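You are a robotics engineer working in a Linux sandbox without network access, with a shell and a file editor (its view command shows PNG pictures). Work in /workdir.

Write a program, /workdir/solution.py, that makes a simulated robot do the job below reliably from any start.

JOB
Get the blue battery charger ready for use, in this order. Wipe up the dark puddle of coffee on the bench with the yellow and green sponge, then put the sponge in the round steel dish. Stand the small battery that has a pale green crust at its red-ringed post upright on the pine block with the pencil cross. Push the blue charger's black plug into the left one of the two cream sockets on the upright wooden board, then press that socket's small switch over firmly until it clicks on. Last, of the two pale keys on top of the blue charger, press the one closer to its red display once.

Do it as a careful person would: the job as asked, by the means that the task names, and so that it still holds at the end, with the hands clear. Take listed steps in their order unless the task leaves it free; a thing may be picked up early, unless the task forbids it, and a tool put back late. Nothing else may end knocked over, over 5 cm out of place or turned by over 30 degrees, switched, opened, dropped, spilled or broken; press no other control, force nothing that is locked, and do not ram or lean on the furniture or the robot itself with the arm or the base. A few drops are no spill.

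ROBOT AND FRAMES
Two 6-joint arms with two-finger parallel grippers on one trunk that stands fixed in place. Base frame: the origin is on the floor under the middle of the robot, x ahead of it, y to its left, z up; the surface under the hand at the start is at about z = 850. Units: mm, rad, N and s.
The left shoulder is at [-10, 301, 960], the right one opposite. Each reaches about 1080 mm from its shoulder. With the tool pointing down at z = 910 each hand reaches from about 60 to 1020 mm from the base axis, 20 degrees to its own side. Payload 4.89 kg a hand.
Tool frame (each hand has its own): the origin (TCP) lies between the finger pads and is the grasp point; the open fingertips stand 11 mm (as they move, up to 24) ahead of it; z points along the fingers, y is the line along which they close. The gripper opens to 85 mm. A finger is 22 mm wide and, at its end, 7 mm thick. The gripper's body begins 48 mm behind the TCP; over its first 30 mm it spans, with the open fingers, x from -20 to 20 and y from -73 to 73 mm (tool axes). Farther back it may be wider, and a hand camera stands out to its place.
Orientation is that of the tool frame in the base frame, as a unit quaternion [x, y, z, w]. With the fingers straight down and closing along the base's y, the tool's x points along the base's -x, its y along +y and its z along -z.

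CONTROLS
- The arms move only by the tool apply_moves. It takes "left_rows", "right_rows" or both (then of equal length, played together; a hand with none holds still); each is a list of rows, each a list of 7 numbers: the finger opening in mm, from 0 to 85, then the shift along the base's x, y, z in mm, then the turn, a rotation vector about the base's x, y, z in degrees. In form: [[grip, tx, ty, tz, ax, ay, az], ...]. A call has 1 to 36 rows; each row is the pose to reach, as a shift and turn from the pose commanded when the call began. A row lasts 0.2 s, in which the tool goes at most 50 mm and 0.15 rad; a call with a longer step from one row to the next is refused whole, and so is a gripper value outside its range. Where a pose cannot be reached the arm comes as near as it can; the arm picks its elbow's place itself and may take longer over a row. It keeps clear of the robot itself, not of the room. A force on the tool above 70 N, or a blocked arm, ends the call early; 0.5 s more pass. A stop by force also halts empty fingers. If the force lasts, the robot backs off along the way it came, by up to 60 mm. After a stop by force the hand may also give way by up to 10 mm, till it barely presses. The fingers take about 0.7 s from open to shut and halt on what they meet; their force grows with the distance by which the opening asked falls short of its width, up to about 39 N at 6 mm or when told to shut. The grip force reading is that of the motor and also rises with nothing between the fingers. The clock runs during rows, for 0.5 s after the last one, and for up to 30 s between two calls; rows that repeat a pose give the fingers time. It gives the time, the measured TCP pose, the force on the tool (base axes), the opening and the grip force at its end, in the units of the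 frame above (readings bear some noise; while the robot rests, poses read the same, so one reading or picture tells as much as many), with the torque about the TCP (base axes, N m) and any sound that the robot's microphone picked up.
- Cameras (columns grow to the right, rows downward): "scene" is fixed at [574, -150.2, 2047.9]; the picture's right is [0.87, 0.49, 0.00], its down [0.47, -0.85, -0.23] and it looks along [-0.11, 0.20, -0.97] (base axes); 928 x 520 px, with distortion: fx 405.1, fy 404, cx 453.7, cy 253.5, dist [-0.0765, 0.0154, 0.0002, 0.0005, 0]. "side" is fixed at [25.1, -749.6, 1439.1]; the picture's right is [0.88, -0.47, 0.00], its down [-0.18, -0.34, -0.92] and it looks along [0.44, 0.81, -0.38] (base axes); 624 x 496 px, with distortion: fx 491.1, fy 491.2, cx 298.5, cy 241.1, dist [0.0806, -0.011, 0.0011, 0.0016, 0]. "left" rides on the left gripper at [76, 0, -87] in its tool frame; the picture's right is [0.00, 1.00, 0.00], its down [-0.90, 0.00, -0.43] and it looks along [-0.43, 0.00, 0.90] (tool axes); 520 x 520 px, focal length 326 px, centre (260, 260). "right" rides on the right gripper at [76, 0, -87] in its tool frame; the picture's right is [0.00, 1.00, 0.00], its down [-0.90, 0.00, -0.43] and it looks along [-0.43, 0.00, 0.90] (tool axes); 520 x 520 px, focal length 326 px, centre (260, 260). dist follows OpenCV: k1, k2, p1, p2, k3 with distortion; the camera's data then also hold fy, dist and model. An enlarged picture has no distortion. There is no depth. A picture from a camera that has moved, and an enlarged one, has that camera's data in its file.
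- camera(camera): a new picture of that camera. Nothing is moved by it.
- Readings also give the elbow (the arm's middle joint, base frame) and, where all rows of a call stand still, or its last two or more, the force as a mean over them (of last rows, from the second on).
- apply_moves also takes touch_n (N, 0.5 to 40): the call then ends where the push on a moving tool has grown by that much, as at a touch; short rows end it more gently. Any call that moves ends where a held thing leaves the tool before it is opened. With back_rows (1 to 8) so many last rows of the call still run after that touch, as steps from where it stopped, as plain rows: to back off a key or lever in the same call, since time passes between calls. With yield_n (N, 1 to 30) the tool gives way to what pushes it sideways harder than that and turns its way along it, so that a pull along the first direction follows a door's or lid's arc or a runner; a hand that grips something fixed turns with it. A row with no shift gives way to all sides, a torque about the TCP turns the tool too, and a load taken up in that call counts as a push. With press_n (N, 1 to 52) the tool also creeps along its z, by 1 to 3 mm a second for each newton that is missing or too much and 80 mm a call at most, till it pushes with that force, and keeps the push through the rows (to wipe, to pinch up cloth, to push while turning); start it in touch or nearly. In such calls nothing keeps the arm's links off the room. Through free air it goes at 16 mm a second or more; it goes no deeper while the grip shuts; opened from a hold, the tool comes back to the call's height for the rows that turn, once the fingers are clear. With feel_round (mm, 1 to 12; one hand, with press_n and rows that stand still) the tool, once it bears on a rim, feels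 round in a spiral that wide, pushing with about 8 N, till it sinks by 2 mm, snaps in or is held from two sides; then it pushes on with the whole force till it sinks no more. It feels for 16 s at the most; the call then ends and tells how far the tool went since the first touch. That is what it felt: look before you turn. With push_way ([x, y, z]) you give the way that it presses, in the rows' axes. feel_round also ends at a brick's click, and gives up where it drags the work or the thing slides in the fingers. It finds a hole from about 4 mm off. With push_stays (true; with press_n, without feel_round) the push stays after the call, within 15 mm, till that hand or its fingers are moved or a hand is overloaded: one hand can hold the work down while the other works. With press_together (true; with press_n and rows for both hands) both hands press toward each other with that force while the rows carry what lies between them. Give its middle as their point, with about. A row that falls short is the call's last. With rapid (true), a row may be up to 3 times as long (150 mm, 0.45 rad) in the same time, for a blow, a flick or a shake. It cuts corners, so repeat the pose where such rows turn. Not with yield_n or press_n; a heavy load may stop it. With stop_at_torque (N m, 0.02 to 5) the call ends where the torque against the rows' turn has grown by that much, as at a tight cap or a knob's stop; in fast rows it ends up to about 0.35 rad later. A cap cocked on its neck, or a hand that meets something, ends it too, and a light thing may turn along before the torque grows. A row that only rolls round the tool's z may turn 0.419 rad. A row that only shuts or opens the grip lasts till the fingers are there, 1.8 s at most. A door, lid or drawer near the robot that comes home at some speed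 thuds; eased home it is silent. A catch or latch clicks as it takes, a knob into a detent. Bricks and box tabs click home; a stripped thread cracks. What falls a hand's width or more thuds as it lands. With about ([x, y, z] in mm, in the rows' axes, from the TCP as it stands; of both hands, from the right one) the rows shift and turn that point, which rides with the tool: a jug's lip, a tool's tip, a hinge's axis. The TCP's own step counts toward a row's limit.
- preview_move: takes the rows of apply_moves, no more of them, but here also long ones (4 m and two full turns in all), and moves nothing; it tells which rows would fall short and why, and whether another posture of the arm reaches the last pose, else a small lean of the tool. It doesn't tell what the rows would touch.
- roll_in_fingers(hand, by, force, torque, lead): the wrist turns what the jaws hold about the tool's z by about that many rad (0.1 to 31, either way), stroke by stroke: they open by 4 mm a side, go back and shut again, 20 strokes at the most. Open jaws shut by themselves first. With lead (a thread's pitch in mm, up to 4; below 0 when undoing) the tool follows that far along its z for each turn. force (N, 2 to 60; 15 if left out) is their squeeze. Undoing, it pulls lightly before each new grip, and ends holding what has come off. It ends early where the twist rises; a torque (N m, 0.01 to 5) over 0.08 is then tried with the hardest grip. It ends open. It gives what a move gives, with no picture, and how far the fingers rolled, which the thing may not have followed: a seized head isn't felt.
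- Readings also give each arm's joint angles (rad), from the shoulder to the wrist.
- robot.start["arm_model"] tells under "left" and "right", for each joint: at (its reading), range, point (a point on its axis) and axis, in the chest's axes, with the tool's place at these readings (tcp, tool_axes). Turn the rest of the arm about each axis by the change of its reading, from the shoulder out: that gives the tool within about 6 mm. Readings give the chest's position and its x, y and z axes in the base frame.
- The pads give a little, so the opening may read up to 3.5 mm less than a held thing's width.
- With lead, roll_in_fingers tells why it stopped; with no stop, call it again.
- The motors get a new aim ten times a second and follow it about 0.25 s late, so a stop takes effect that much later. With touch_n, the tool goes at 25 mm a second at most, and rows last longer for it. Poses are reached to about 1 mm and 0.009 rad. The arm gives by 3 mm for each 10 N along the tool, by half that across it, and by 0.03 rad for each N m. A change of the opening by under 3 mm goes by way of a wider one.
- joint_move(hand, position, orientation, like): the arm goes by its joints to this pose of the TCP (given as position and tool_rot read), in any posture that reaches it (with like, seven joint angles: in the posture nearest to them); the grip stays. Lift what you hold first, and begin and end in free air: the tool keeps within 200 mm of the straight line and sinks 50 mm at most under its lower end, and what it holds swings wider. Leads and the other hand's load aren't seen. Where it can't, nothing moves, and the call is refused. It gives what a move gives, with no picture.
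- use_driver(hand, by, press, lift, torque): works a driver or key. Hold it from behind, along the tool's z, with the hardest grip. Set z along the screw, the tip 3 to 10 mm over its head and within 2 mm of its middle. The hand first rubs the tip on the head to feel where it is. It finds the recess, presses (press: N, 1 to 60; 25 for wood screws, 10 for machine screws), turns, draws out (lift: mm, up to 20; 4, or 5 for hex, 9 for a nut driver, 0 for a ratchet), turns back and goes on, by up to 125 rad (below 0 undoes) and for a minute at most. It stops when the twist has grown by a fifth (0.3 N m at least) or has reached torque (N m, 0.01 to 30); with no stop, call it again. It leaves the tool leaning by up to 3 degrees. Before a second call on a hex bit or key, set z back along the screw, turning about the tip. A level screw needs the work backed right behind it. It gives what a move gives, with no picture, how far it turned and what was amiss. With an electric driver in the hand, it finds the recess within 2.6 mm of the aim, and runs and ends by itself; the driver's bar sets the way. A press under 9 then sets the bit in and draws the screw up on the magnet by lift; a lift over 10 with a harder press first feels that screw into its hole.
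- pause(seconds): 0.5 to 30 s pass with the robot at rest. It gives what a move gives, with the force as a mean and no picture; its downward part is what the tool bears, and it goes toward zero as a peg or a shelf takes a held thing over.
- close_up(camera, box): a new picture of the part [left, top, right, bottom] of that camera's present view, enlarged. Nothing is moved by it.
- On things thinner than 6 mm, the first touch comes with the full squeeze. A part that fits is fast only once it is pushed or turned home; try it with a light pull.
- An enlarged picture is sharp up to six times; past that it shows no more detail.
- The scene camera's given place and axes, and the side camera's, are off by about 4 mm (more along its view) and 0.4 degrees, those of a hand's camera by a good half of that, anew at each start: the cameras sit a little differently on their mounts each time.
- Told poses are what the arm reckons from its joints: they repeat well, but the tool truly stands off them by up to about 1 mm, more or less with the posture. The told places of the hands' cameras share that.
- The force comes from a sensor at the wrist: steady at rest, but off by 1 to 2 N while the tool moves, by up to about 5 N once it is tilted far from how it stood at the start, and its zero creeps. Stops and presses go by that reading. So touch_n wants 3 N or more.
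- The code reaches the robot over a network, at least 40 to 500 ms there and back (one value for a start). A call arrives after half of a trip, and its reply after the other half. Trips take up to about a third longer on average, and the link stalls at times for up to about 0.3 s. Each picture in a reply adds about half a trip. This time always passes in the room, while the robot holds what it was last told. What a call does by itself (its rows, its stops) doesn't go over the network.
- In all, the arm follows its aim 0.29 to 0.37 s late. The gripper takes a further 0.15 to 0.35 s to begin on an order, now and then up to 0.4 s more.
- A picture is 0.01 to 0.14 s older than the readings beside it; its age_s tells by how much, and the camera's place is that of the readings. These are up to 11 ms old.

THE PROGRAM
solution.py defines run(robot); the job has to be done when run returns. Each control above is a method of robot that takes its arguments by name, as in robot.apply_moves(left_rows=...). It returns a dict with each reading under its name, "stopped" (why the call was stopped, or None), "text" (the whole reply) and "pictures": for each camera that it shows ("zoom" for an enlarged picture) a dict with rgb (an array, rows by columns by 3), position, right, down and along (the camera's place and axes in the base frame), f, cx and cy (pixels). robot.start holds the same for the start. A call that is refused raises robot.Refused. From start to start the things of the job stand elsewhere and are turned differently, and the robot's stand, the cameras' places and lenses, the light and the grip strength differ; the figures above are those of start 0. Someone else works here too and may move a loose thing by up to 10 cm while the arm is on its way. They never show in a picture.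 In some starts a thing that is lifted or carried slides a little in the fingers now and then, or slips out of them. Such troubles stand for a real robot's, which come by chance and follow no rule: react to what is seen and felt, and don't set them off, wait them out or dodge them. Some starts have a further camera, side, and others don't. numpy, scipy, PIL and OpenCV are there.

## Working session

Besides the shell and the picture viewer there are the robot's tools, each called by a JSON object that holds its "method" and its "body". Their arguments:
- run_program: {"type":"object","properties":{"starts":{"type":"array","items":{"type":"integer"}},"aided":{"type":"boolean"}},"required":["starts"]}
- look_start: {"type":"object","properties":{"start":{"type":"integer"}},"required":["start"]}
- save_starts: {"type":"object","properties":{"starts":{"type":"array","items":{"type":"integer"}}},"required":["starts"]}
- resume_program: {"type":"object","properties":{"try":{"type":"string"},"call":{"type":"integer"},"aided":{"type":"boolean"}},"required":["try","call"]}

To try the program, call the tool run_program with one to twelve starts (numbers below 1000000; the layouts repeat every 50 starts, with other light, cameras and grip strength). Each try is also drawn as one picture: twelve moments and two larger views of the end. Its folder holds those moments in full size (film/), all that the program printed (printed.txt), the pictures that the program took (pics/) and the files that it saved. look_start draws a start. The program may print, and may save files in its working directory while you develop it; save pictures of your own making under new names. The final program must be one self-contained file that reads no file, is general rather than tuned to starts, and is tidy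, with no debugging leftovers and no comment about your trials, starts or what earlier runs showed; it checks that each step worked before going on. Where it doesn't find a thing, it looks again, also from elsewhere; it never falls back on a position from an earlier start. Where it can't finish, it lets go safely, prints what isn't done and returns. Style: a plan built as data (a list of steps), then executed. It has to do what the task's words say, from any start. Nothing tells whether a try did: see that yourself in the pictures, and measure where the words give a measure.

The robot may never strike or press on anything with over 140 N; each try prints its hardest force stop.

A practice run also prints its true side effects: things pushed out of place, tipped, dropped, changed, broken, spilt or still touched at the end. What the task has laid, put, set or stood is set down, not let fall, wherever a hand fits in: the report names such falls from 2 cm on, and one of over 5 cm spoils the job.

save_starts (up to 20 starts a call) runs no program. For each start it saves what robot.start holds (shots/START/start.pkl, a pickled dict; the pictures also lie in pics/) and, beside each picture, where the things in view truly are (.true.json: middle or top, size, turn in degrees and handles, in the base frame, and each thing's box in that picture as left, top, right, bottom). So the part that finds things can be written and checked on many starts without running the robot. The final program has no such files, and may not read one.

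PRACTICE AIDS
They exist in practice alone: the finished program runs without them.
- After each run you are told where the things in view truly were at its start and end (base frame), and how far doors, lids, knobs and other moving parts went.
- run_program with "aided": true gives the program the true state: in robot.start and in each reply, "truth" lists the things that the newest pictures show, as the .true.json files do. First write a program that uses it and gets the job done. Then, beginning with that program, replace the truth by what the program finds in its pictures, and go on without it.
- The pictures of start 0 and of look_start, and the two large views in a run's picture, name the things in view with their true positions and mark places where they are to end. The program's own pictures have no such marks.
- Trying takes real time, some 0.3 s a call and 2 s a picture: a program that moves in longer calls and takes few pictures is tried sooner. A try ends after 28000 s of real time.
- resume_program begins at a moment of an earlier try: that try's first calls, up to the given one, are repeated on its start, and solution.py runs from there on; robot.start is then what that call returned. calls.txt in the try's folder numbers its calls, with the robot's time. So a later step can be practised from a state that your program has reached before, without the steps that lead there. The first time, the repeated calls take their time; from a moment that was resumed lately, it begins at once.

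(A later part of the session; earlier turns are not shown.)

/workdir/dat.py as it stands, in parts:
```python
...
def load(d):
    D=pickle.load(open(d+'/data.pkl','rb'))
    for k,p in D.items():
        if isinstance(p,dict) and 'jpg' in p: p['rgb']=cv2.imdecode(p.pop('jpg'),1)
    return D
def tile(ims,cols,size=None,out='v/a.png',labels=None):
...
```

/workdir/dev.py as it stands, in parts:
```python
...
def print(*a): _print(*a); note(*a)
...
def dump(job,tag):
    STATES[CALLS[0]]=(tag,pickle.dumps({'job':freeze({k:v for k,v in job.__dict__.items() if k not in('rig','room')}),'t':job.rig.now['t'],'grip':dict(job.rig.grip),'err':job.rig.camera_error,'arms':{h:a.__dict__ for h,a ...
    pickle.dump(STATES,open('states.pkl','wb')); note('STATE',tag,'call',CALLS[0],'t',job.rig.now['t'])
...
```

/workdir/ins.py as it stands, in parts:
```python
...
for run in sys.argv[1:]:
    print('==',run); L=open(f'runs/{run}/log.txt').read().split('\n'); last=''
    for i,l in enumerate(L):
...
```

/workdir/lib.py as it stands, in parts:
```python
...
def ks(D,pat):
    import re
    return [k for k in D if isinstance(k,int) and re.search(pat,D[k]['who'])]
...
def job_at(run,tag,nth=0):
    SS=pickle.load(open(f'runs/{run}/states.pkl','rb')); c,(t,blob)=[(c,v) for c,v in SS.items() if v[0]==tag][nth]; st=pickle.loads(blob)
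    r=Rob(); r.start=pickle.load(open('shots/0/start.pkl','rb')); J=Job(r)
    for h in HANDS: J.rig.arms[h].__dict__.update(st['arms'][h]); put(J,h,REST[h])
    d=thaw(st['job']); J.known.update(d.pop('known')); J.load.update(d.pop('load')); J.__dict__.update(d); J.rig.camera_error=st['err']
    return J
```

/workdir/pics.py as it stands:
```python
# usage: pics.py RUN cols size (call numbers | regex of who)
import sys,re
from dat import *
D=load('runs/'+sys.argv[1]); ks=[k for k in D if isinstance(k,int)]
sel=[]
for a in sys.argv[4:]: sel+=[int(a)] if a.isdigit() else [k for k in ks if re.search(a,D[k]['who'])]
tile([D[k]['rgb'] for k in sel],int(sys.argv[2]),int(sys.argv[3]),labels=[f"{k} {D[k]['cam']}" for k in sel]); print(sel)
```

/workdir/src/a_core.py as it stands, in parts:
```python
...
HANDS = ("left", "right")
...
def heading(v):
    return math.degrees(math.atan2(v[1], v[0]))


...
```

View /workdir/v/a.png

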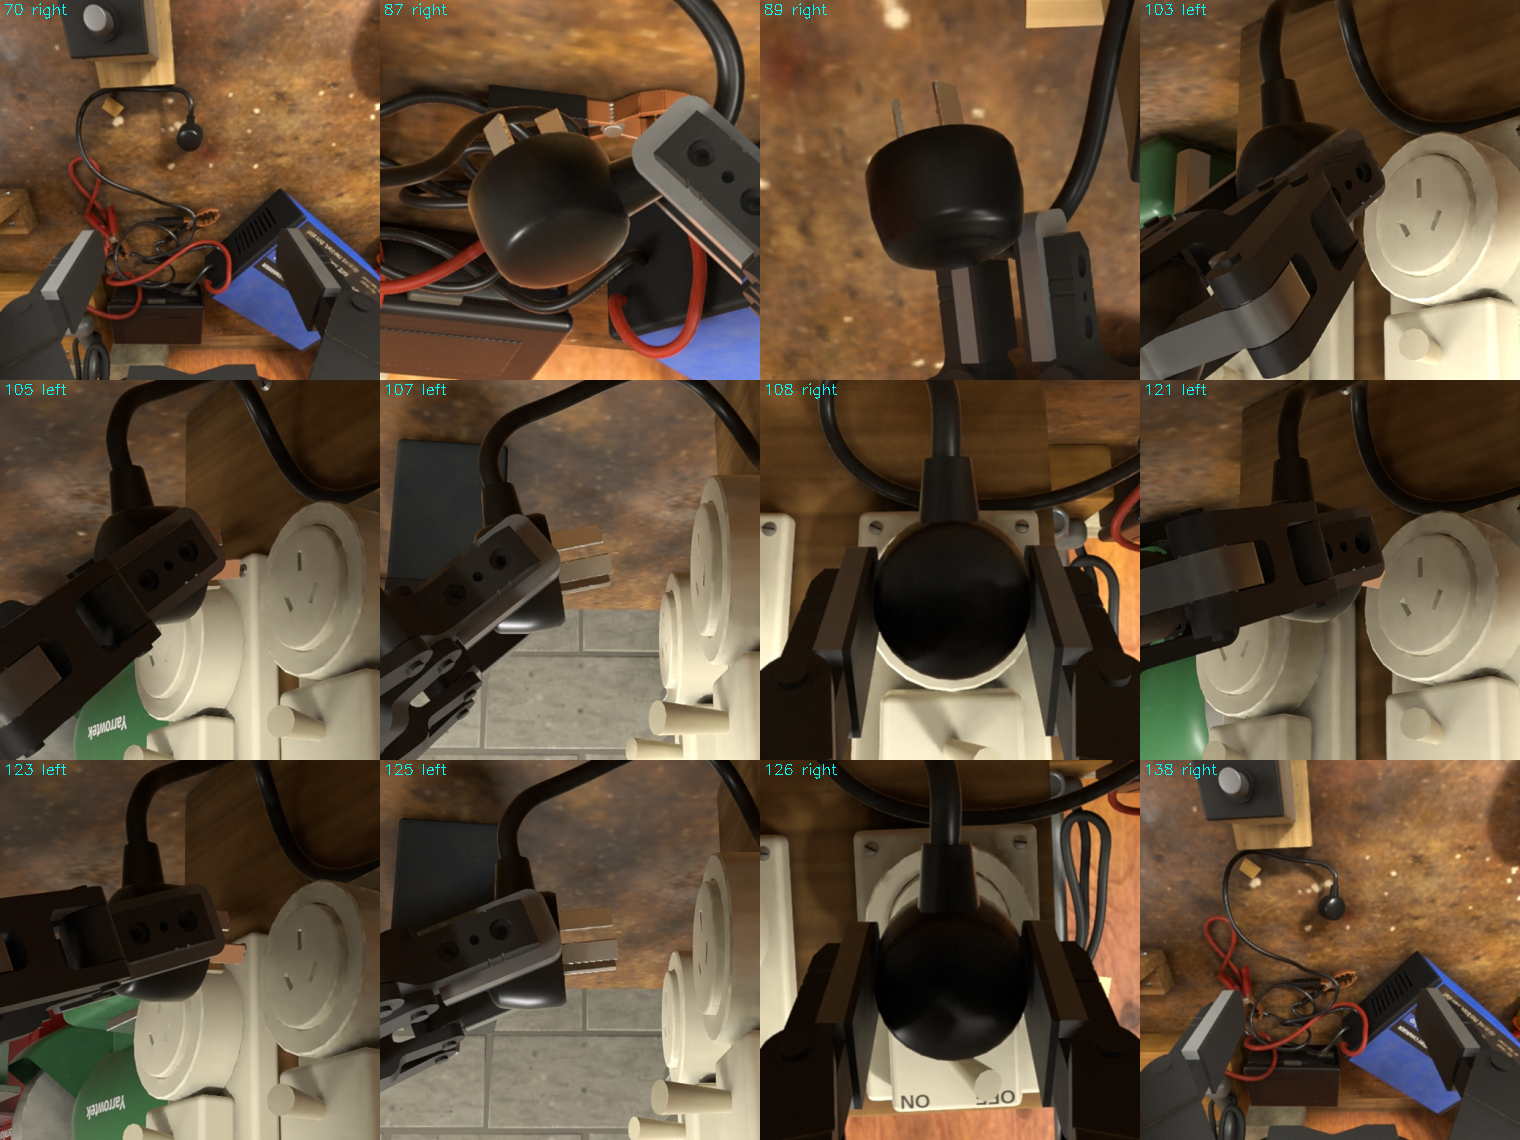

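```bash
cd /workdir && cat dat.py; cat > t30.py <<'E'
from lib import *
import re,os
runs={}
for d in sorted(glob.glob('runs/01[4-9]_start*')):
    s=int(d.split('start')[1])%50
    if os.path.exists(d+'/data.pkl'): runs[s]=d
ims=[];ims2=[];lab=[]
for s in sorted(runs):
    D=load(runs[s])
    k=ks(D,'look < measure_lying_plug'); k2=[c for c in ks(D,'measure_held_plug < line_up') if D[c]['cam']=='right']
    if not k or not k2: print(s,'none'); continue
    L=open(runs[s]+'/log.txt').read()
    i=L.index('STATE insert_plug'); 
    fits=re.findall(r'# fit .*? z (\[.*?\]) x (\[.*?\]) vs first guess ([\d.]+)',L[i:])
    f0=re.findall(r'# fit .*? z (\[.*?\]) x (\[.*?\]) vs first guess ([\d.]+)',L[:i])
    x=np.fromstring(f0[0][1][1:-1],sep=' ')
    grip=re.findall(r'o3\d\.\d/([\d.]+)\s+line_up',L)
    print(s,runs[s],'sleeve',round(heading(x)),'handover' if 'STATE hand_over' in L else 'direct','grip',grip[:1],'turns',[f[2] for f in fits][:6], 'fails',len(re.findall('# Trying to push',L)))
    ims.append(D[k[0]]['rgb']); ims2.append(D[k2[0]]['rgb']); lab.append(f'{s} h{round(heading(x))}')
pickle.dump((ims,ims2,lab),open('/tmp/lead.pkl','wb'))
tile(ims,8,240,labels=lab)
E
python t30.py
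```

```text
import pickle,glob,cv2,numpy as np
from PIL import Image
def load(d):
    D=pickle.load(open(d+'/data.pkl','rb'))
    for k,p in D.items():
        if isinstance(p,dict) and 'jpg' in p: p['rgb']=cv2.imdecode(p.pop('jpg'),1)
    return D
def tile(ims,cols,size=None,out='v/a.png',labels=None):
    ims=[np.ascontiguousarray(m if m.ndim==3 else np.dstack([m]*3)).astype(np.uint8) for m in ims]
    if size: ims=[cv2.resize(m,(int(m.shape[1]*size/m.shape[0]),size),interpolation=cv2.INTER_AREA) for m in ims]
    h=max(m.shape[0] for m in ims);w=max(m.shape[1] for m in ims)
    W=np.zeros((h*((len(ims)+cols-1)//cols),w*cols,3),np.uint8)
    for i,m in enumerate(ims):
        m=m.copy()
        if labels: cv2.putText(m,str(labels[i]),(3,14),0,.5,(0,255,255),1)
        W[(i//cols)*h:(i//cols)*h+m.shape[0],(i%cols)*w:(i%cols)*w+m.shape[1]]=m
    Image.fromarray(W).save(out)
S=[0,2,3,5,8,9,10,12,15,18]
0 runs/016_start50 sleeve -99 direct grip ['40.3'] turns ['1.35'] fails 0
1 runs/014_start51 sleeve 109 handover grip ['33.7'] turns ['1.01'] fails 3
2 runs/015_start52 sleeve 41 direct grip ['27.6'] turns ['0.46'] fails 0
3 runs/015_start53 sleeve 74 direct grip ['43.0'] turns ['1.52'] fails 0
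4 runs/016_start54 sleeve 41 direct grip ['28.5'] turns ['1.9'] fails 0
5 runs/015_start55 sleeve -144 handover grip ['26.2'] turns ['1.76', '1.91'] fails 1
6 runs/016_start56 sleeve 28 direct grip ['37.6'] turns ['3.54'] fails 0
7 runs/016_start57 sleeve -44 direct grip ['36.6'] turns ['0.64'] fails 0
8 runs/016_start58 sleeve 83 direct grip ['35.8'] turns ['1.34'] fails 0
9 runs/015_start59 sleeve 56 direct grip ['43.6'] turns ['1.17'] fails 0
10 runs/015_start60 sleeve -108 direct grip ['27.6'] turns ['2.58'] fails 0
11 runs/016_start61 sleeve 131 direct grip ['26.5'] turns ['4.13'] fails 1
12 runs/015_start62 sleeve -171 handover grip ['38.6'] turns ['0.96'] fails 0
13 runs/016_start13 sleeve 131 handover grip ['34.4'] turns ['1.37'] fails 2
14 runs/016_start64 sleeve 119 direct grip ['37.2'] turns ['1.38'] fails 0
15 runs/015_start65 sleeve 173 handover grip ['23.4'] turns ['1.48'] fails 0
16 runs/016_start66 sleeve 72 direct grip ['23.1'] turns ['0.63'] fails 0
17 runs/016_start67 sleeve 146 handover grip ['29.8'] turns ['1.55'] fails 0
18 runs/015_start68 sleeve -144 handover grip ['42.9'] turns ['1.6'] fails 0
19 none
20 runs/017_start20 sleeve 155 handover grip ['35.9'] turns ['2.94'] fails 0
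21 runs/019_start21 sleeve 98 direct grip ['22.5'] turns ['1.37'] fails 1
22 runs/017_start22 sleeve -10 direct grip ['44.0'] turns ['2.31'] fails 0
23 runs/019_start23 sleeve -76 direct grip ['19.2'] turns ['32.13', '179.27', '19.84', '0.37'] fails 1
24 runs/017_start24 sleeve -157 handover grip ['27.8'] turns ['1.5'] fails 0
25 runs/017_start25 sleeve 7 handover grip ['34.8'] turns ['1.88'] fails 0
26 runs/019_start26 sleeve 47 direct grip ['36.6'] turns ['1.03'] fails 0
27 runs/017_start27 sleeve 172 handover grip ['26.8'] turns ['1.48'] fails 0
28 runs/017_start28 sleeve 85 direct grip ['21.6'] turns ['1.12'] fails 0
29 runs/017_start29 sleeve -130 handover grip ['21.8'] turns ['1.99'] fails 0
30 runs/019_start30 sleeve -96 direct grip ['28.4'] turns ['1.29'] fails 0
31 runs/019_start31 sleeve 112 handover grip ['29.8'] turns ['1.47'] fails 0
32 runs/019_start32 sleeve 176 handover grip ['27.4'] turns ['11.46', '5.98', '5.6', '147.2', '1.81', '6.54'] fails 12
33 none
34 runs/019_start34 sleeve -109 handover grip ['35.5'] turns ['2.0'] fails 0
35 runs/019_start35 sleeve 3 handover grip ['40.8'] turns ['0.52'] fails 0
36 runs/019_start36 sleeve -135 handover grip ['35.1'] turns ['1.23'] fails 0
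37 runs/019_start37 sleeve 13 direct grip ['36.1'] turns ['5.07', '0.29'] fails 0
38 runs/019_start38 sleeve -84 direct grip ['30.3'] turns ['1.16'] fails 0
```

View /workdir/v/a.png

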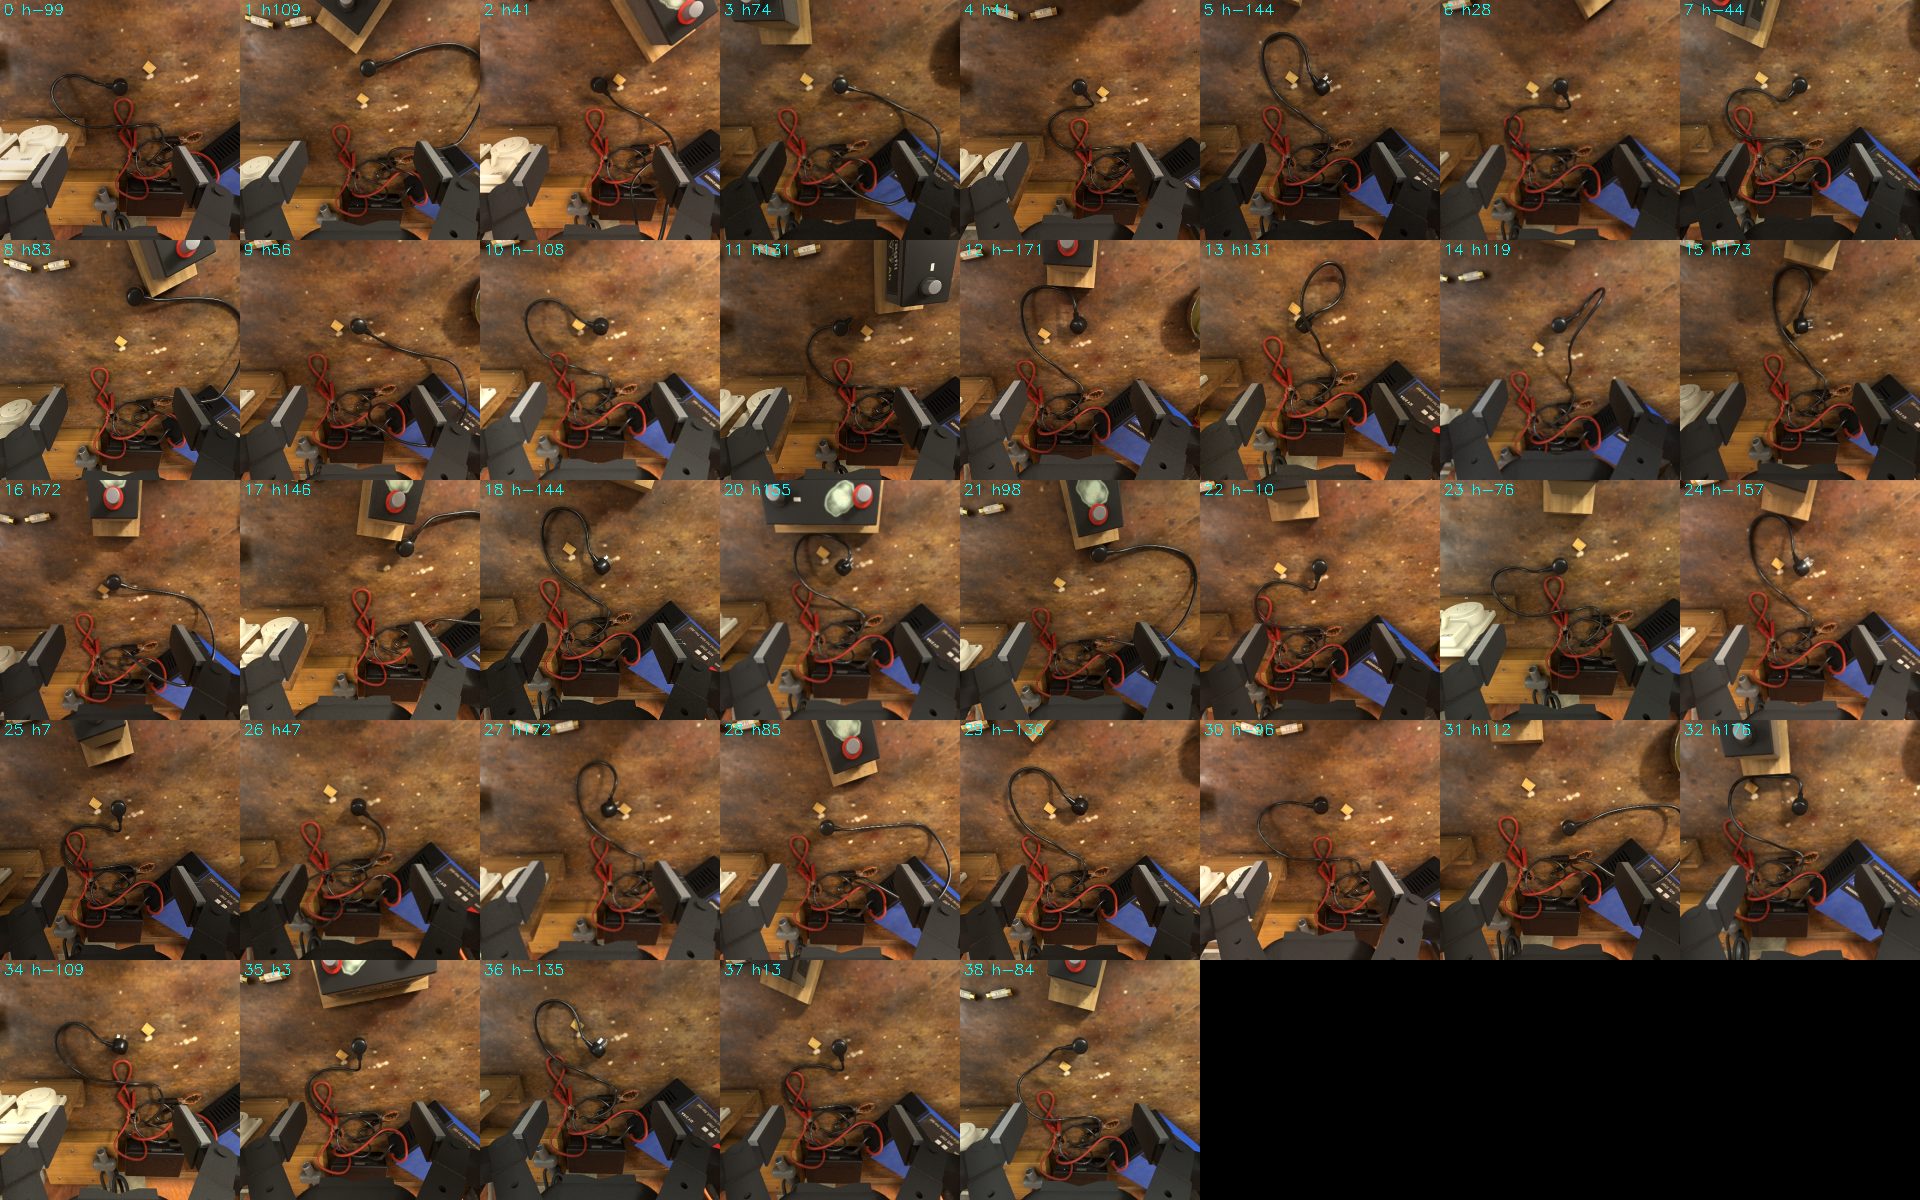

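```bash
cd /workdir && cat > t31.py <<'E'
from lib import *
import re,os
runs={}
for d in sorted(glob.glob('runs/01[4-9]_start*')):
    s=int(d.split('start')[1])%50
    if os.path.exists(d+'/data.pkl'): runs[s]=d
ims=[];lab=[]
for s in (5,12,15,18,20,24,27,29,32,34,36,23,37,11,6,0):
    D=load(runs[s]); k=ks(D,'measure_held_plug < line_up')
    ims+=[D[k[2]]['rgb'],D[k[3]]['rgb']]; lab+=[s,s]
tile(ims,8,230,labels=lab)
E
python t31.py; ls runs/019_start32/film
```

```text
00_0s.png
01_36s.png
02_96s.png
03_140s.png
04_229s.png
05_332s.png
06_517s.png
07_713s.png
08_887s.png
09_1039s.png
10_1285s.png
11_1446s.png
```

View /workdir/v/a.png

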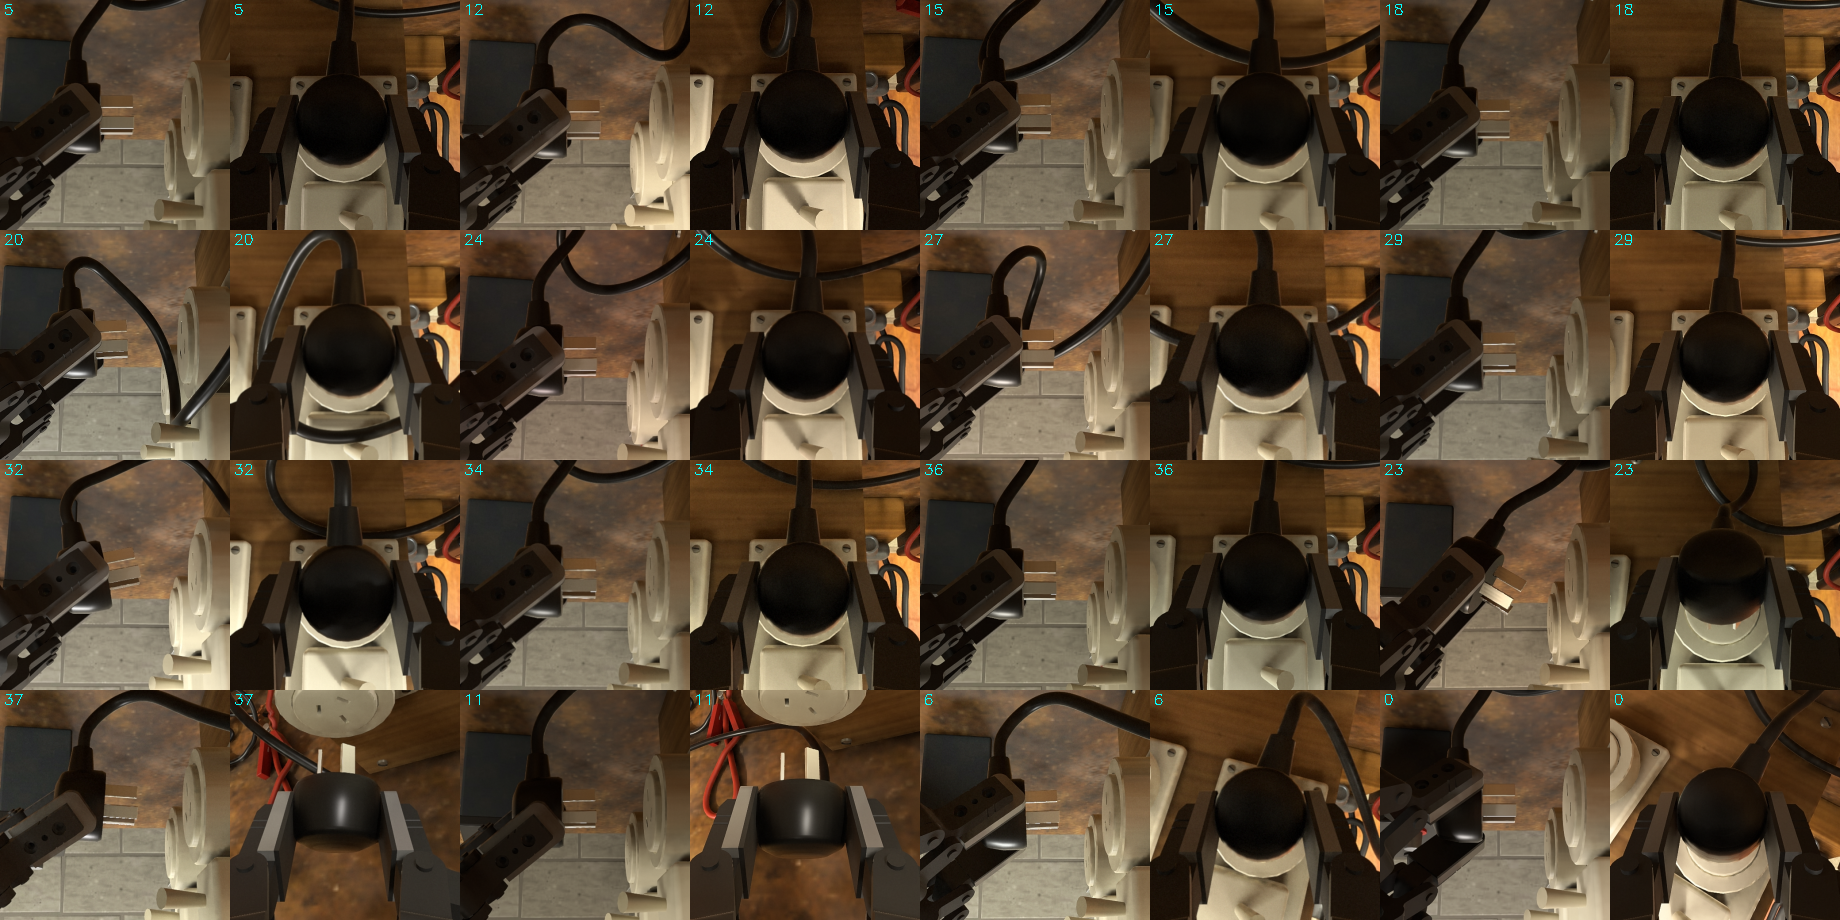

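```bash
cd /workdir && python -c "
from lib import *
J=job_at('019_start32','take_plug')
for h in HANDS: print(J.rig.arms[h].limits.round(), J.rig.arms[h].__dict__.keys())
print({k:(v.p.round(),round(heading(v.R[:,0]))) for k,v in J.known.items()})
"; cat src/d_plug.py | sed -n 100,189p; cat t29.py
```

```text
[[-170.  170.]
 [ -95.  112.]
 [   2.  164.]
 [ -66.  273.]
 [-170.  170.]
 [-175.  175.]] dict_keys(['side', 'base', 'limits', 'upper', 'fore', 'offset', 'wrist', 'hand'])
[[-170.  170.]
 [ -95.  112.]
 [   2.  164.]
 [ -66.  273.]
 [-170.  170.]
 [-175.  175.]] dict_keys(['side', 'base', 'limits', 'upper', 'fore', 'offset', 'wrist', 'hand'])
{'charger': (array([827., 261., 942.]), 79), 'puddle': (array([507., 101., 850.]), 0), 'sponge': (array([424., 332., 895.]), 0), 'dish': (array([424., 329., 892.]), 0), 'block': (array([415., -59., 885.]), 3), 'sockets': (array([ 630., -300.,  986.]), 0), 'battery': (array([415., -61., 979.]), 3), 'plug': (array([580.,  10., 867.]), 180)}
                row[:, 6 + 3 * index:9 + 3 * index] = np.c_[across @ view.axes[:2].T, labels < 2]
                rows.append(row), gaps.append(gap), weights.append(weight * np.where(labels < 2, 1, 0.6))
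            rows, gaps, weights = np.vstack(rows), np.concatenate(gaps), np.concatenate(weights)
            noise = max(0.2 * reach, 0.12)
            stiffness = np.r_[[1 / 8.0 ** 2] * 3, [1 / 0.15 ** 2] * 3, np.ravel([(slack, slack, 0.2) for slack in self.slack]) ** -2.0]
            pull = np.r_[np.zeros(6), -offsets.ravel()] * stiffness
            step = np.zeros(rows.shape[1])
            for width in (3.0, 1.5, 1.0, 1.0):
                w = 0.25 * weights / (1 + ((gaps - rows @ step) / (width * noise)) ** 2) / noise ** 2
                step = np.linalg.solve((rows.T * w) @ rows + np.diag(stiffness), (rows.T * w) @ gaps + pull)
            plug, offsets = plug.nudged(step), offsets + step[6:].reshape(count, 3)
        return plug, offsets

    def match(self, plug, offsets):
        """The share of the outline that lies on edges: of the body, the sleeve and the pins."""
        hits, labels = [], []
        for index in range(len(self.views)):
            _, _, gaps, weights, label = self.measure(index, plug, offsets[index], 1.2, True)
            hits.append(weights * np.exp(-0.5 * (gaps / 0.3) ** 2)), labels.append(np.minimum(label, 2))
        hits, labels = np.concatenate(hits), np.concatenate(labels)
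        return np.array([(hits[labels == part].sum() + prior) / ((labels == part).sum() + 10)
                         for part, prior in enumerate((0, 3, 4))])

    def best(self, guesses, keep=4):
        """The best fitting pose from any of the guesses, and how well it matches (0 to 1)."""
        def rated(found):
            return [(float(self.match(*f) @ [0.65, 0.2, 0.15]), k, f) for k, f in enumerate(found)]
        rough = sorted(rated([self.refine(guess, (4.0, 3.0, 2.0, 1.5)) for guess in guesses]), reverse=True)
        fine = rated([self.refine(f[0], (1.5, 1.5, 1.2, 1.0, 0.8, 0.8), f[1]) for _, _, f in rough[:keep]])
        score, _, (plug, self.offsets) = max(fine)
        return plug, score


def plug_shift(view, plug, blockers=()):
    """How far, across the line of sight, the plug shows from where it should be; None if it is not there."""
    fit = PlugFit([view], blockers, [3.0])
    seen, offsets = fit.refine(plug, (4.0, 3.0, 2.0, 1.5, 1.0))
    across = view.axes[:2]
    shift = (offsets[0, :2] + across @ (seen(PLUG_MIDDLE) - plug(PLUG_MIDDLE))) @ across
    return shift if fit.match(seen, offsets)[0] > 0.4 else None


def black_depth(view, point):
    """For each pixel, how deep (mm) it lies within something black."""
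    scale = view.scale(point)
    rgb = cv2.GaussianBlur(view.rgb.astype(np.float32), (0, 0), 0.3 * scale)
    mask = cv2.morphologyEx(blackness(rgb, wood_colour(rgb)).astype(np.uint8), cv2.MORPH_CLOSE, disc(0.8 * scale))
    mask = fill_glints(mask > 0, 250 * scale ** 2) & (view.clear > 0)
    return cv2.distanceTransform(np.pad(mask, 1).astype(np.uint8), cv2.DIST_L2, 5)[1:-1, 1:-1] / scale


def plug_guesses(views, near):
    """Poses to begin the fit from: the body's middle as seen, the sleeve along what sticks out of it, in any roll."""
    depths = [black_depth(view, near) for view in views]
    span = np.arange(-30, 31, 1.5)
    grid = near + np.stack(np.meshgrid(span, span, span), -1).reshape(-1, 3)
    middle = grid[sum(sample(depth, view.project(grid)) for view, depth in zip(views, depths)).argmax()]
    ways = np.array([turn("z", a) @ turn("y", e)[:, 0] for a in range(0, 360, 4) for e in range(-60, 46, 7)])
    reach = ways[:, None] * np.arange(21, 32, 2)[:, None]
    votes, guesses = 0, []
    for view, depth in zip(views, depths):
        sticks_out = np.linalg.norm(np.cross(reach, unit(middle - view.at)), axis=-1) > 21.5
        votes = votes + (sticks_out * (np.minimum(sample(depth, view.project(middle + reach)), 5.0) - 1.0)).sum(1)
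    enough = 0.25 * votes.max()
    while len(guesses) < 54 and votes.max() >= enough > 0:
        way = ways[votes.argmax()]
        votes[ways @ way > 0.8] = 0
        side = unit(np.cross(-UP, way))
        upright = np.stack([way, side, np.cross(way, side)], 1)
        guesses += [Pose(middle, upright @ turn("x", roll)) @ Pose(-PLUG_MIDDLE) for roll in range(-180, 180, 20)]
    return guesses or [Pose(middle, DOWN) @ Pose(-PLUG_MIDDLE)]


def trace_lead(views, plug):
    """Frames along the lead, x pointing along it, as it is followed outward from the plug's sleeve."""
    depths = [black_depth(view, plug.p) for view in views]
    span = np.linspace(-0.3, 0.3, 11)
    bends = np.stack(np.meshgrid([1.0], span, span), -1).reshape(-1, 3)
    point, way, frames = plug(PLUG_MIDDLE + [31, 0, 0]), plug.R[:, 0], []
    for _ in range(10):
        side = unit(np.cross(UP, way))
        frames.append(Pose(point, np.stack([way, side, np.cross(way, side)], 1)))
        ways = bends @ frames[-1].R.T
        ahead = point + ways[:, None] * vec(6, 10, 14)[:, None]
        votes = sum(np.minimum(sample(depth, view.project(ahead)), 3.5).mean(1) for view, depth in zip(views, depths))
        if votes.max() < 1.6 * len(views):
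            break
        way = unit(ways[(votes - 6 * (bends[:, 1:] ** 2).sum(1)).argmax()])
        point = np.maximum(point + 9 * way, [-np.inf, -np.inf, BENCH + 4])
    return frames
from lib import *
import time
r='017_start21'; D=load('runs/'+r); fk=[k for k in D if isinstance(k,str) and k.startswith('fit')][0]; n=int(fk[3:]); plug=Pose(D[fk]['p'],D[fk]['R'])
K=[k for k in ks(D,'measure_lying_plug') if k<=n][-4:]; vs=[V(D[k]) for k in K]; it=iter([vs[0],vs[1],vs[3]])
J=job_at(r,'take_plug'); J.known['plug']=plug
J.view_along=lambda *a: next(it)
def play(h,poses,**o): put(J,h,poses[-1],J.rig.grip[h]); print(h,poses[-1].p.round(),round(slant_of(poses[-1])),J.rig.grip[h],o)
J.rig.play=play
t=time.time(); print(J.direct_grasp(plug),J.lifting_grasp(plug)); J.draw_plug_clear(plug); print(time.time()-t,J.known['plug'].p, J.direct_grasp(J.known['plug']),J.lifting_grasp(J.known['plug']))
```

```bash
cd /workdir && python -c "
from dat import *
import glob
fs=sorted(glob.glob('runs/019_start32/film/*'))[4:10]
ims=[cv2.imread(f)[:,:,::-1] for f in fs]; print(ims[0].shape)
tile(ims,3,440,labels=[f[-12:] for f in fs])"; sed -n '/^323 /,/^372 /p' runs/019_start32/log.txt | cut -c1-170 | grep -v " pic "
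```

```text
(400, 640, 3)
324 t801.3 r [523.4, -81.0, 1038.9] F[-0.6, -0.9, -0.4] T[0.08, -0.05, 0.02] o85.1/0.0  travel_to_any < view_along < measure_lying_plug < take_plug < plug_in  
326 t805.4 r [501.6, 47.9, 1006.9] F[0.5, -1.0, -0.2] T[0.12, 0.06, 0.05] o85.1/0.0  travel_to_any < view_along < measure_lying_plug < take_plug < plug_in  
328 t809.5 r [536.2, 127.9, 991.6] F[0.2, -0.4, 0.4] T[0.09, 0.05, -0.03] o85.1/0.1  travel_to_any < view_along < measure_lying_plug < take_plug < plug_in  
   # fit 0.73 [0.71 0.8  0.73] [555.32  41.55 867.54] z [-0.33 -0.82 -0.47] x [-0.84  0.48 -0.24] vs first guess 119.79 [  1.77 -12.56 -17.06] off [1.32 1.11 1.35]
330 t816.8 r [339.6, -419.4, 1260.4] F[0.4, 0.3, 0.0] T[-0.05, 0.07, 0.0] o85.1/0.0  park < take_plug < plug_in  
331 t821.0 l [500.6, 87.6, 948.3] F[-2.1, 0.7, 1.9] T[-0.06, -0.18, -0.02] o85.1/0.1  grasp_plug < take_plug < plug_in  
   # SHIFT [-0.3   1.65 -1.29]
333 t823.6 l [500.6, 87.6, 948.4] F[-2.0, 0.8, 2.2] T[-0.07, -0.15, -0.03] o31.4/0.1  set_grip < grasp_plug < take_plug < plug_in  
334 t825.8 l [513.2, 81.1, 913.7] F[-1.4, 0.8, 1.7] T[-0.09, -0.09, -0.06] o31.4/0.0  grasp_plug < take_plug < plug_in  
335 t829.0 l [526.0, 72.7, 878.3] F[-1.1, 0.4, 2.1] T[-0.03, -0.04, -0.04] o31.4/0.0 {'touch_n': 6.0} feel < grasp_plug < take_plug < plug_in  
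336 t831.0 l [526.1, 72.7, 878.2] F[-1.6, 0.2, 1.9] T[-0.02, -0.08, -0.03] o12.9/28.4  set_grip < close_on < grasp_plug < take_plug < plug_in  
337 t834.5 l [526.3, 72.7, 1013.5] F[-1.3, 0.4, 0.8] T[-0.01, -0.18, -0.02] o12.9/27.9  rise < take_plug < plug_in  
   # STATE hand_over call 337 t 834.5
338 t837.5 l [526.0, -27.8, 1021.8] F[-0.8, 2.0, 1.8] T[-0.07, -0.06, -0.15] o12.9/27.8  hand_over < plug_in  
339 t840.9 r [385.6, -102.0, 1145.9] F[1.1, -3.5, -0.9] T[0.4, 0.09, 0.34] o85.1/0.0  travel_to_any < view_along < measure_held_plug < hand_over < plug_in  
341 t845.0 r [544.9, -141.4, 1130.0] F[-1.1, -0.7, -0.2] T[0.02, -0.13, -0.03] o85.1/0.0  travel_to_any < view_along < measure_held_plug < hand_over < plug_in  
   # fit 0.66 [0.73 0.44 0.66] [ 545.82  -67.19 1010.52] z [-0.42 -0.55 -0.72] x [-0.46  0.81 -0.35] vs first guess 0.97 [ 1.68 -1.77 -1.05] off [0.86 1.45 0.16]
344 t853.4 r [605.9, -71.6, 1088.0] F[-2.5, 1.8, 1.3] T[-0.26, -0.4, 0.1] o85.1/0.1  grasp_plug < hand_over < plug_in  
   # SHIFT [-2.08  0.55  1.15]
346 t856.0 r [606.0, -71.6, 1088.0] F[-2.4, 1.7, 1.3] T[-0.25, -0.4, 0.08] o54.4/0.1  set_grip < grasp_plug < hand_over < plug_in  
347 t858.1 r [581.0, -67.7, 1060.2] F[-2.2, 1.9, 1.3] T[-0.27, -0.37, 0.11] o54.4/0.1  grasp_plug < hand_over < plug_in  
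348 t861.4 r [557.0, -63.5, 1030.1] F[-2.3, 1.6, 1.2] T[-0.23, -0.36, 0.08] o54.4/0.0 {'touch_n': 6.0} feel < grasp_plug < hand_over < plug_in  
349 t864.1 r [557.5, -63.5, 1030.2] F[-2.4, 2.0, 1.5] T[-0.27, -0.35, 0.08] o36.6/27.6  set_grip < close_on < grasp_plug < hand_over < plug_in  
350 t866.0 l [526.2, -27.7, 1021.5] F[-1.4, 1.3, 2.0] T[-0.12, -0.02, -0.12] o31.8/0.0  set_grip < release < plug_in  
351 t869.0 l [478.6, -5.1, 1094.5] F[-1.4, 1.1, 2.0] T[-0.09, -0.02, -0.11] o31.8/0.0  plug_in  
352 t871.3 l [478.7, -5.1, 1094.4] F[-1.4, 1.2, 1.9] T[-0.1, -0.01, -0.1] o85.1/0.0  set_grip < plug_in  
353 t875.4 l [359.7, 440.0, 1259.9] F[-0.3, -0.3, 0.5] T[0.01, -0.02, -0.02] o85.1/0.1  park < plug_in  
   # STATE insert_plug call 353 t 875.4
354 t882.0 r [562.5, -300.1, 997.3] F[1.7, -2.5, -1.6] T[0.33, -0.01, 0.37] o36.3/27.7  line_up < insert_plug < plug_in  
355 t886.9 l [457.2, -167.1, 1077.2] F[-2.4, 1.3, 2.7] T[0.05, -0.07, 0.01] o85.1/0.1  travel_to_any < view_along < measure_held_plug < line_up < insert_plug  
357 t889.4 l [497.1, -137.2, 1077.3] F[-2.9, 0.7, 2.5] T[0.13, -0.2, 0.16] o85.1/0.1  travel_to_any < view_along < measure_held_plug < line_up < insert_plug  
359 t892.4 l [591.6, -177.4, 1055.9] F[-1.8, -0.4, 1.7] T[0.22, -0.19, 0.13] o85.1/0.1  travel_to_any < view_along < measure_held_plug < line_up < insert_plug  
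   # fit 0.74 [0.8  0.78 0.41] [ 583.99 -300.31  984.85] z [ 0.68  0.01 -0.73] x [-0.73  0.08 -0.68] vs first guess 47.29 [ 0.62  0.26 -2.12] off [1.23 1.35 1.31 0.12]
362 t898.9 l [359.8, 439.3, 1259.4] F[0.4, -0.2, 0.3] T[-0.01, 0.06, -0.02] o85.1/0.0  park < put_back < line_up < insert_plug < plug_in  
363 t905.3 r [548.7, 46.0, 935.0] F[1.6, -0.5, 0.9] T[0.05, 0.11, 0.01] o36.3/27.4  travel_to_any < put_back < line_up < insert_plug < plug_in  
364 t908.9 r [548.9, 46.8, 892.6] F[1.7, -0.7, 2.0] T[0.13, 0.12, 0.03] o35.9/27.9 {'touch_n': 4.0} feel < set_down < put_back < line_up < insert_plug < plug_in STOP stop
365 t910.9 r [548.9, 46.8, 892.6] F[0.4, -0.7, 0.2] T[0.1, 0.09, 0.02] o64.8/0.1  set_grip < release < set_down < put_back < line_up < insert_plug < plu  
366 t913.4 r [538.7, 52.3, 981.8] F[0.3, -0.6, -0.2] T[0.07, 0.05, 0.0] o64.8/0.1  set_down < put_back < line_up < insert_plug < plug_in  
367 t915.3 r [538.5, 52.1, 981.7] F[0.4, -0.6, 0.0] T[0.07, 0.08, 0.0] o85.1/0.0  set_grip < set_down < put_back < line_up < insert_plug < plug_in  
   # Trying to push the plug into the left socket: the plug has turned too far in the fingers.
368 t917.1 r [538.5, 52.1, 981.6] F[0.3, -0.4, -0.1] T[0.05, 0.07, 0.0] o85.1/0.1 {'seconds': 1.0} recover  
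369 t918.6 l [359.9, 439.2, 1259.4] F[-0.1, 0.4, -0.1] T[-0.07, 0.01, -0.02] o85.1/0.1  set_grip < recover  
370 t920.1 r [538.5, 52.1, 981.7] F[0.7, -0.5, 0.0] T[0.06, 0.12, 0.01] o85.1/0.2  set_grip < recover  
   # STATE take_plug call 370 t 920.1
371 t922.5 r [554.9, 43.2, 1120.6] F[0.1, -0.3, -0.1] T[0.03, 0.02, -0.01] o85.1/0.1  travel_to_any < measure_lying_plug < take_plug < plug_in  
```

View /workdir/v/a.png

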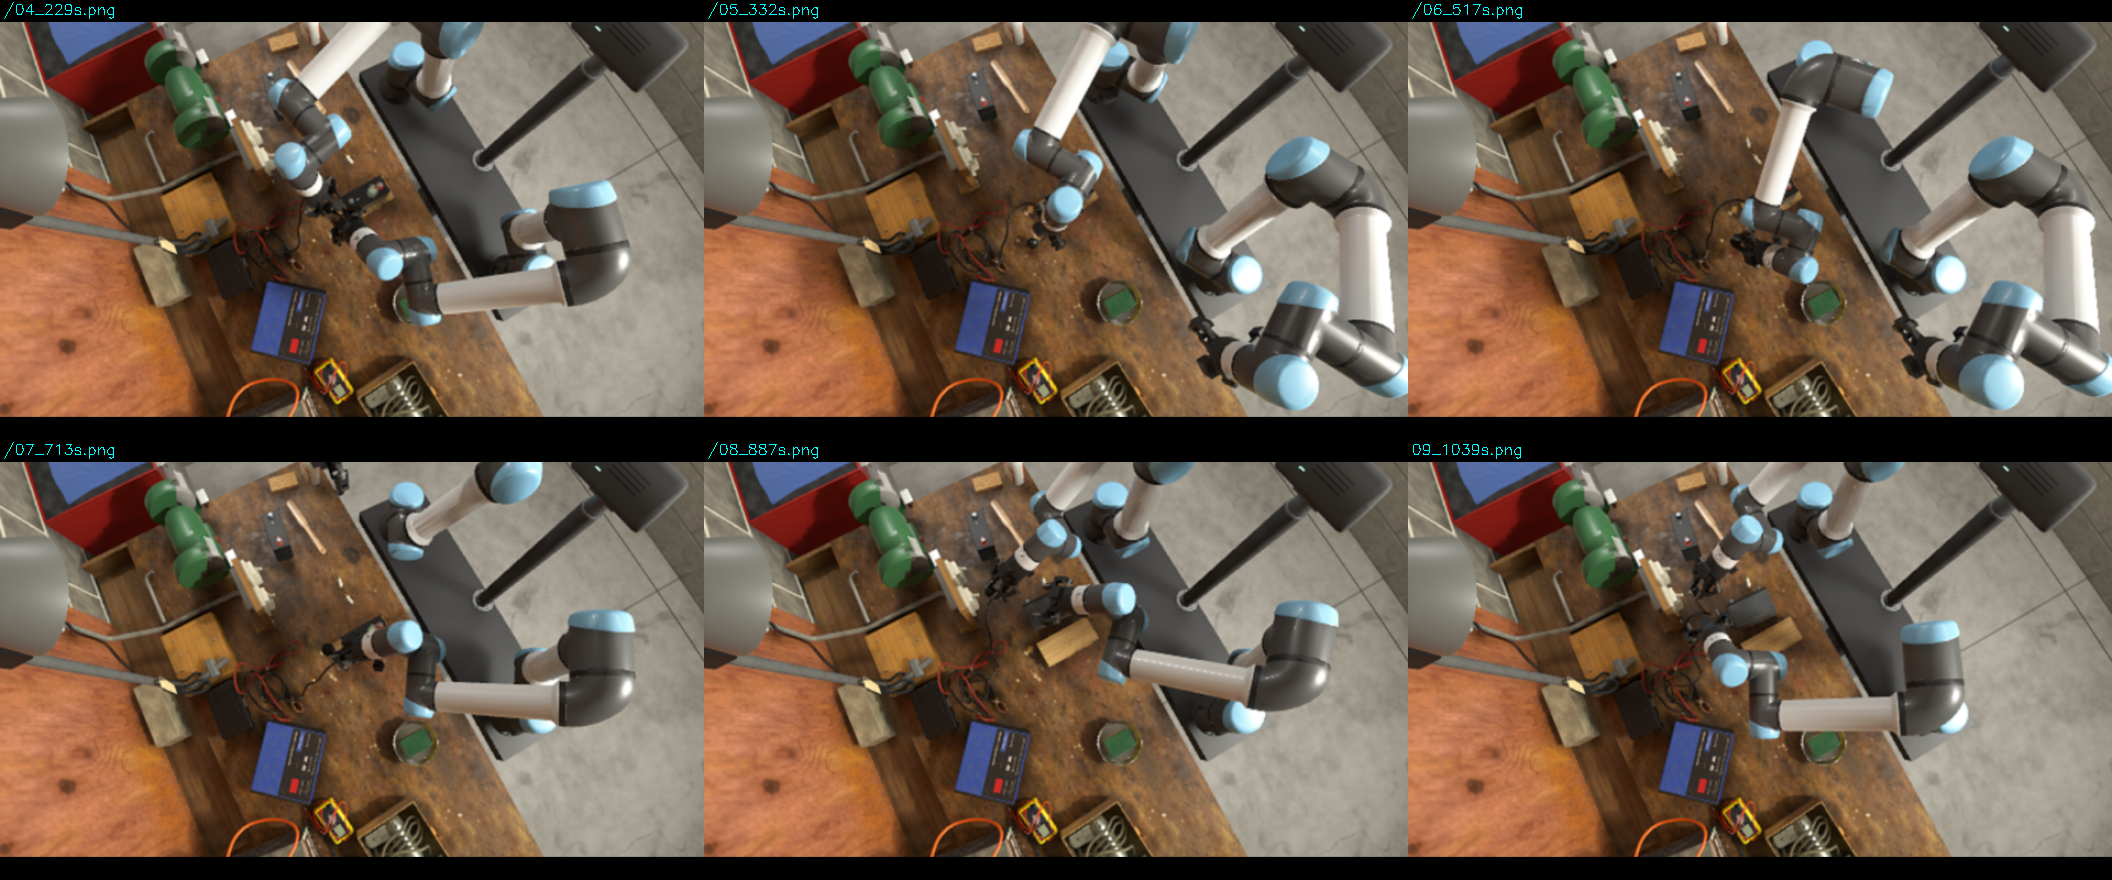

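```bash
cd /workdir && python pics.py 019_start32 4 330 323 325 329 332 340 342 343 345 356 358 361 372
```

```text
[323, 325, 329, 332, 340, 342, 343, 345, 356, 358, 361, 372]
```

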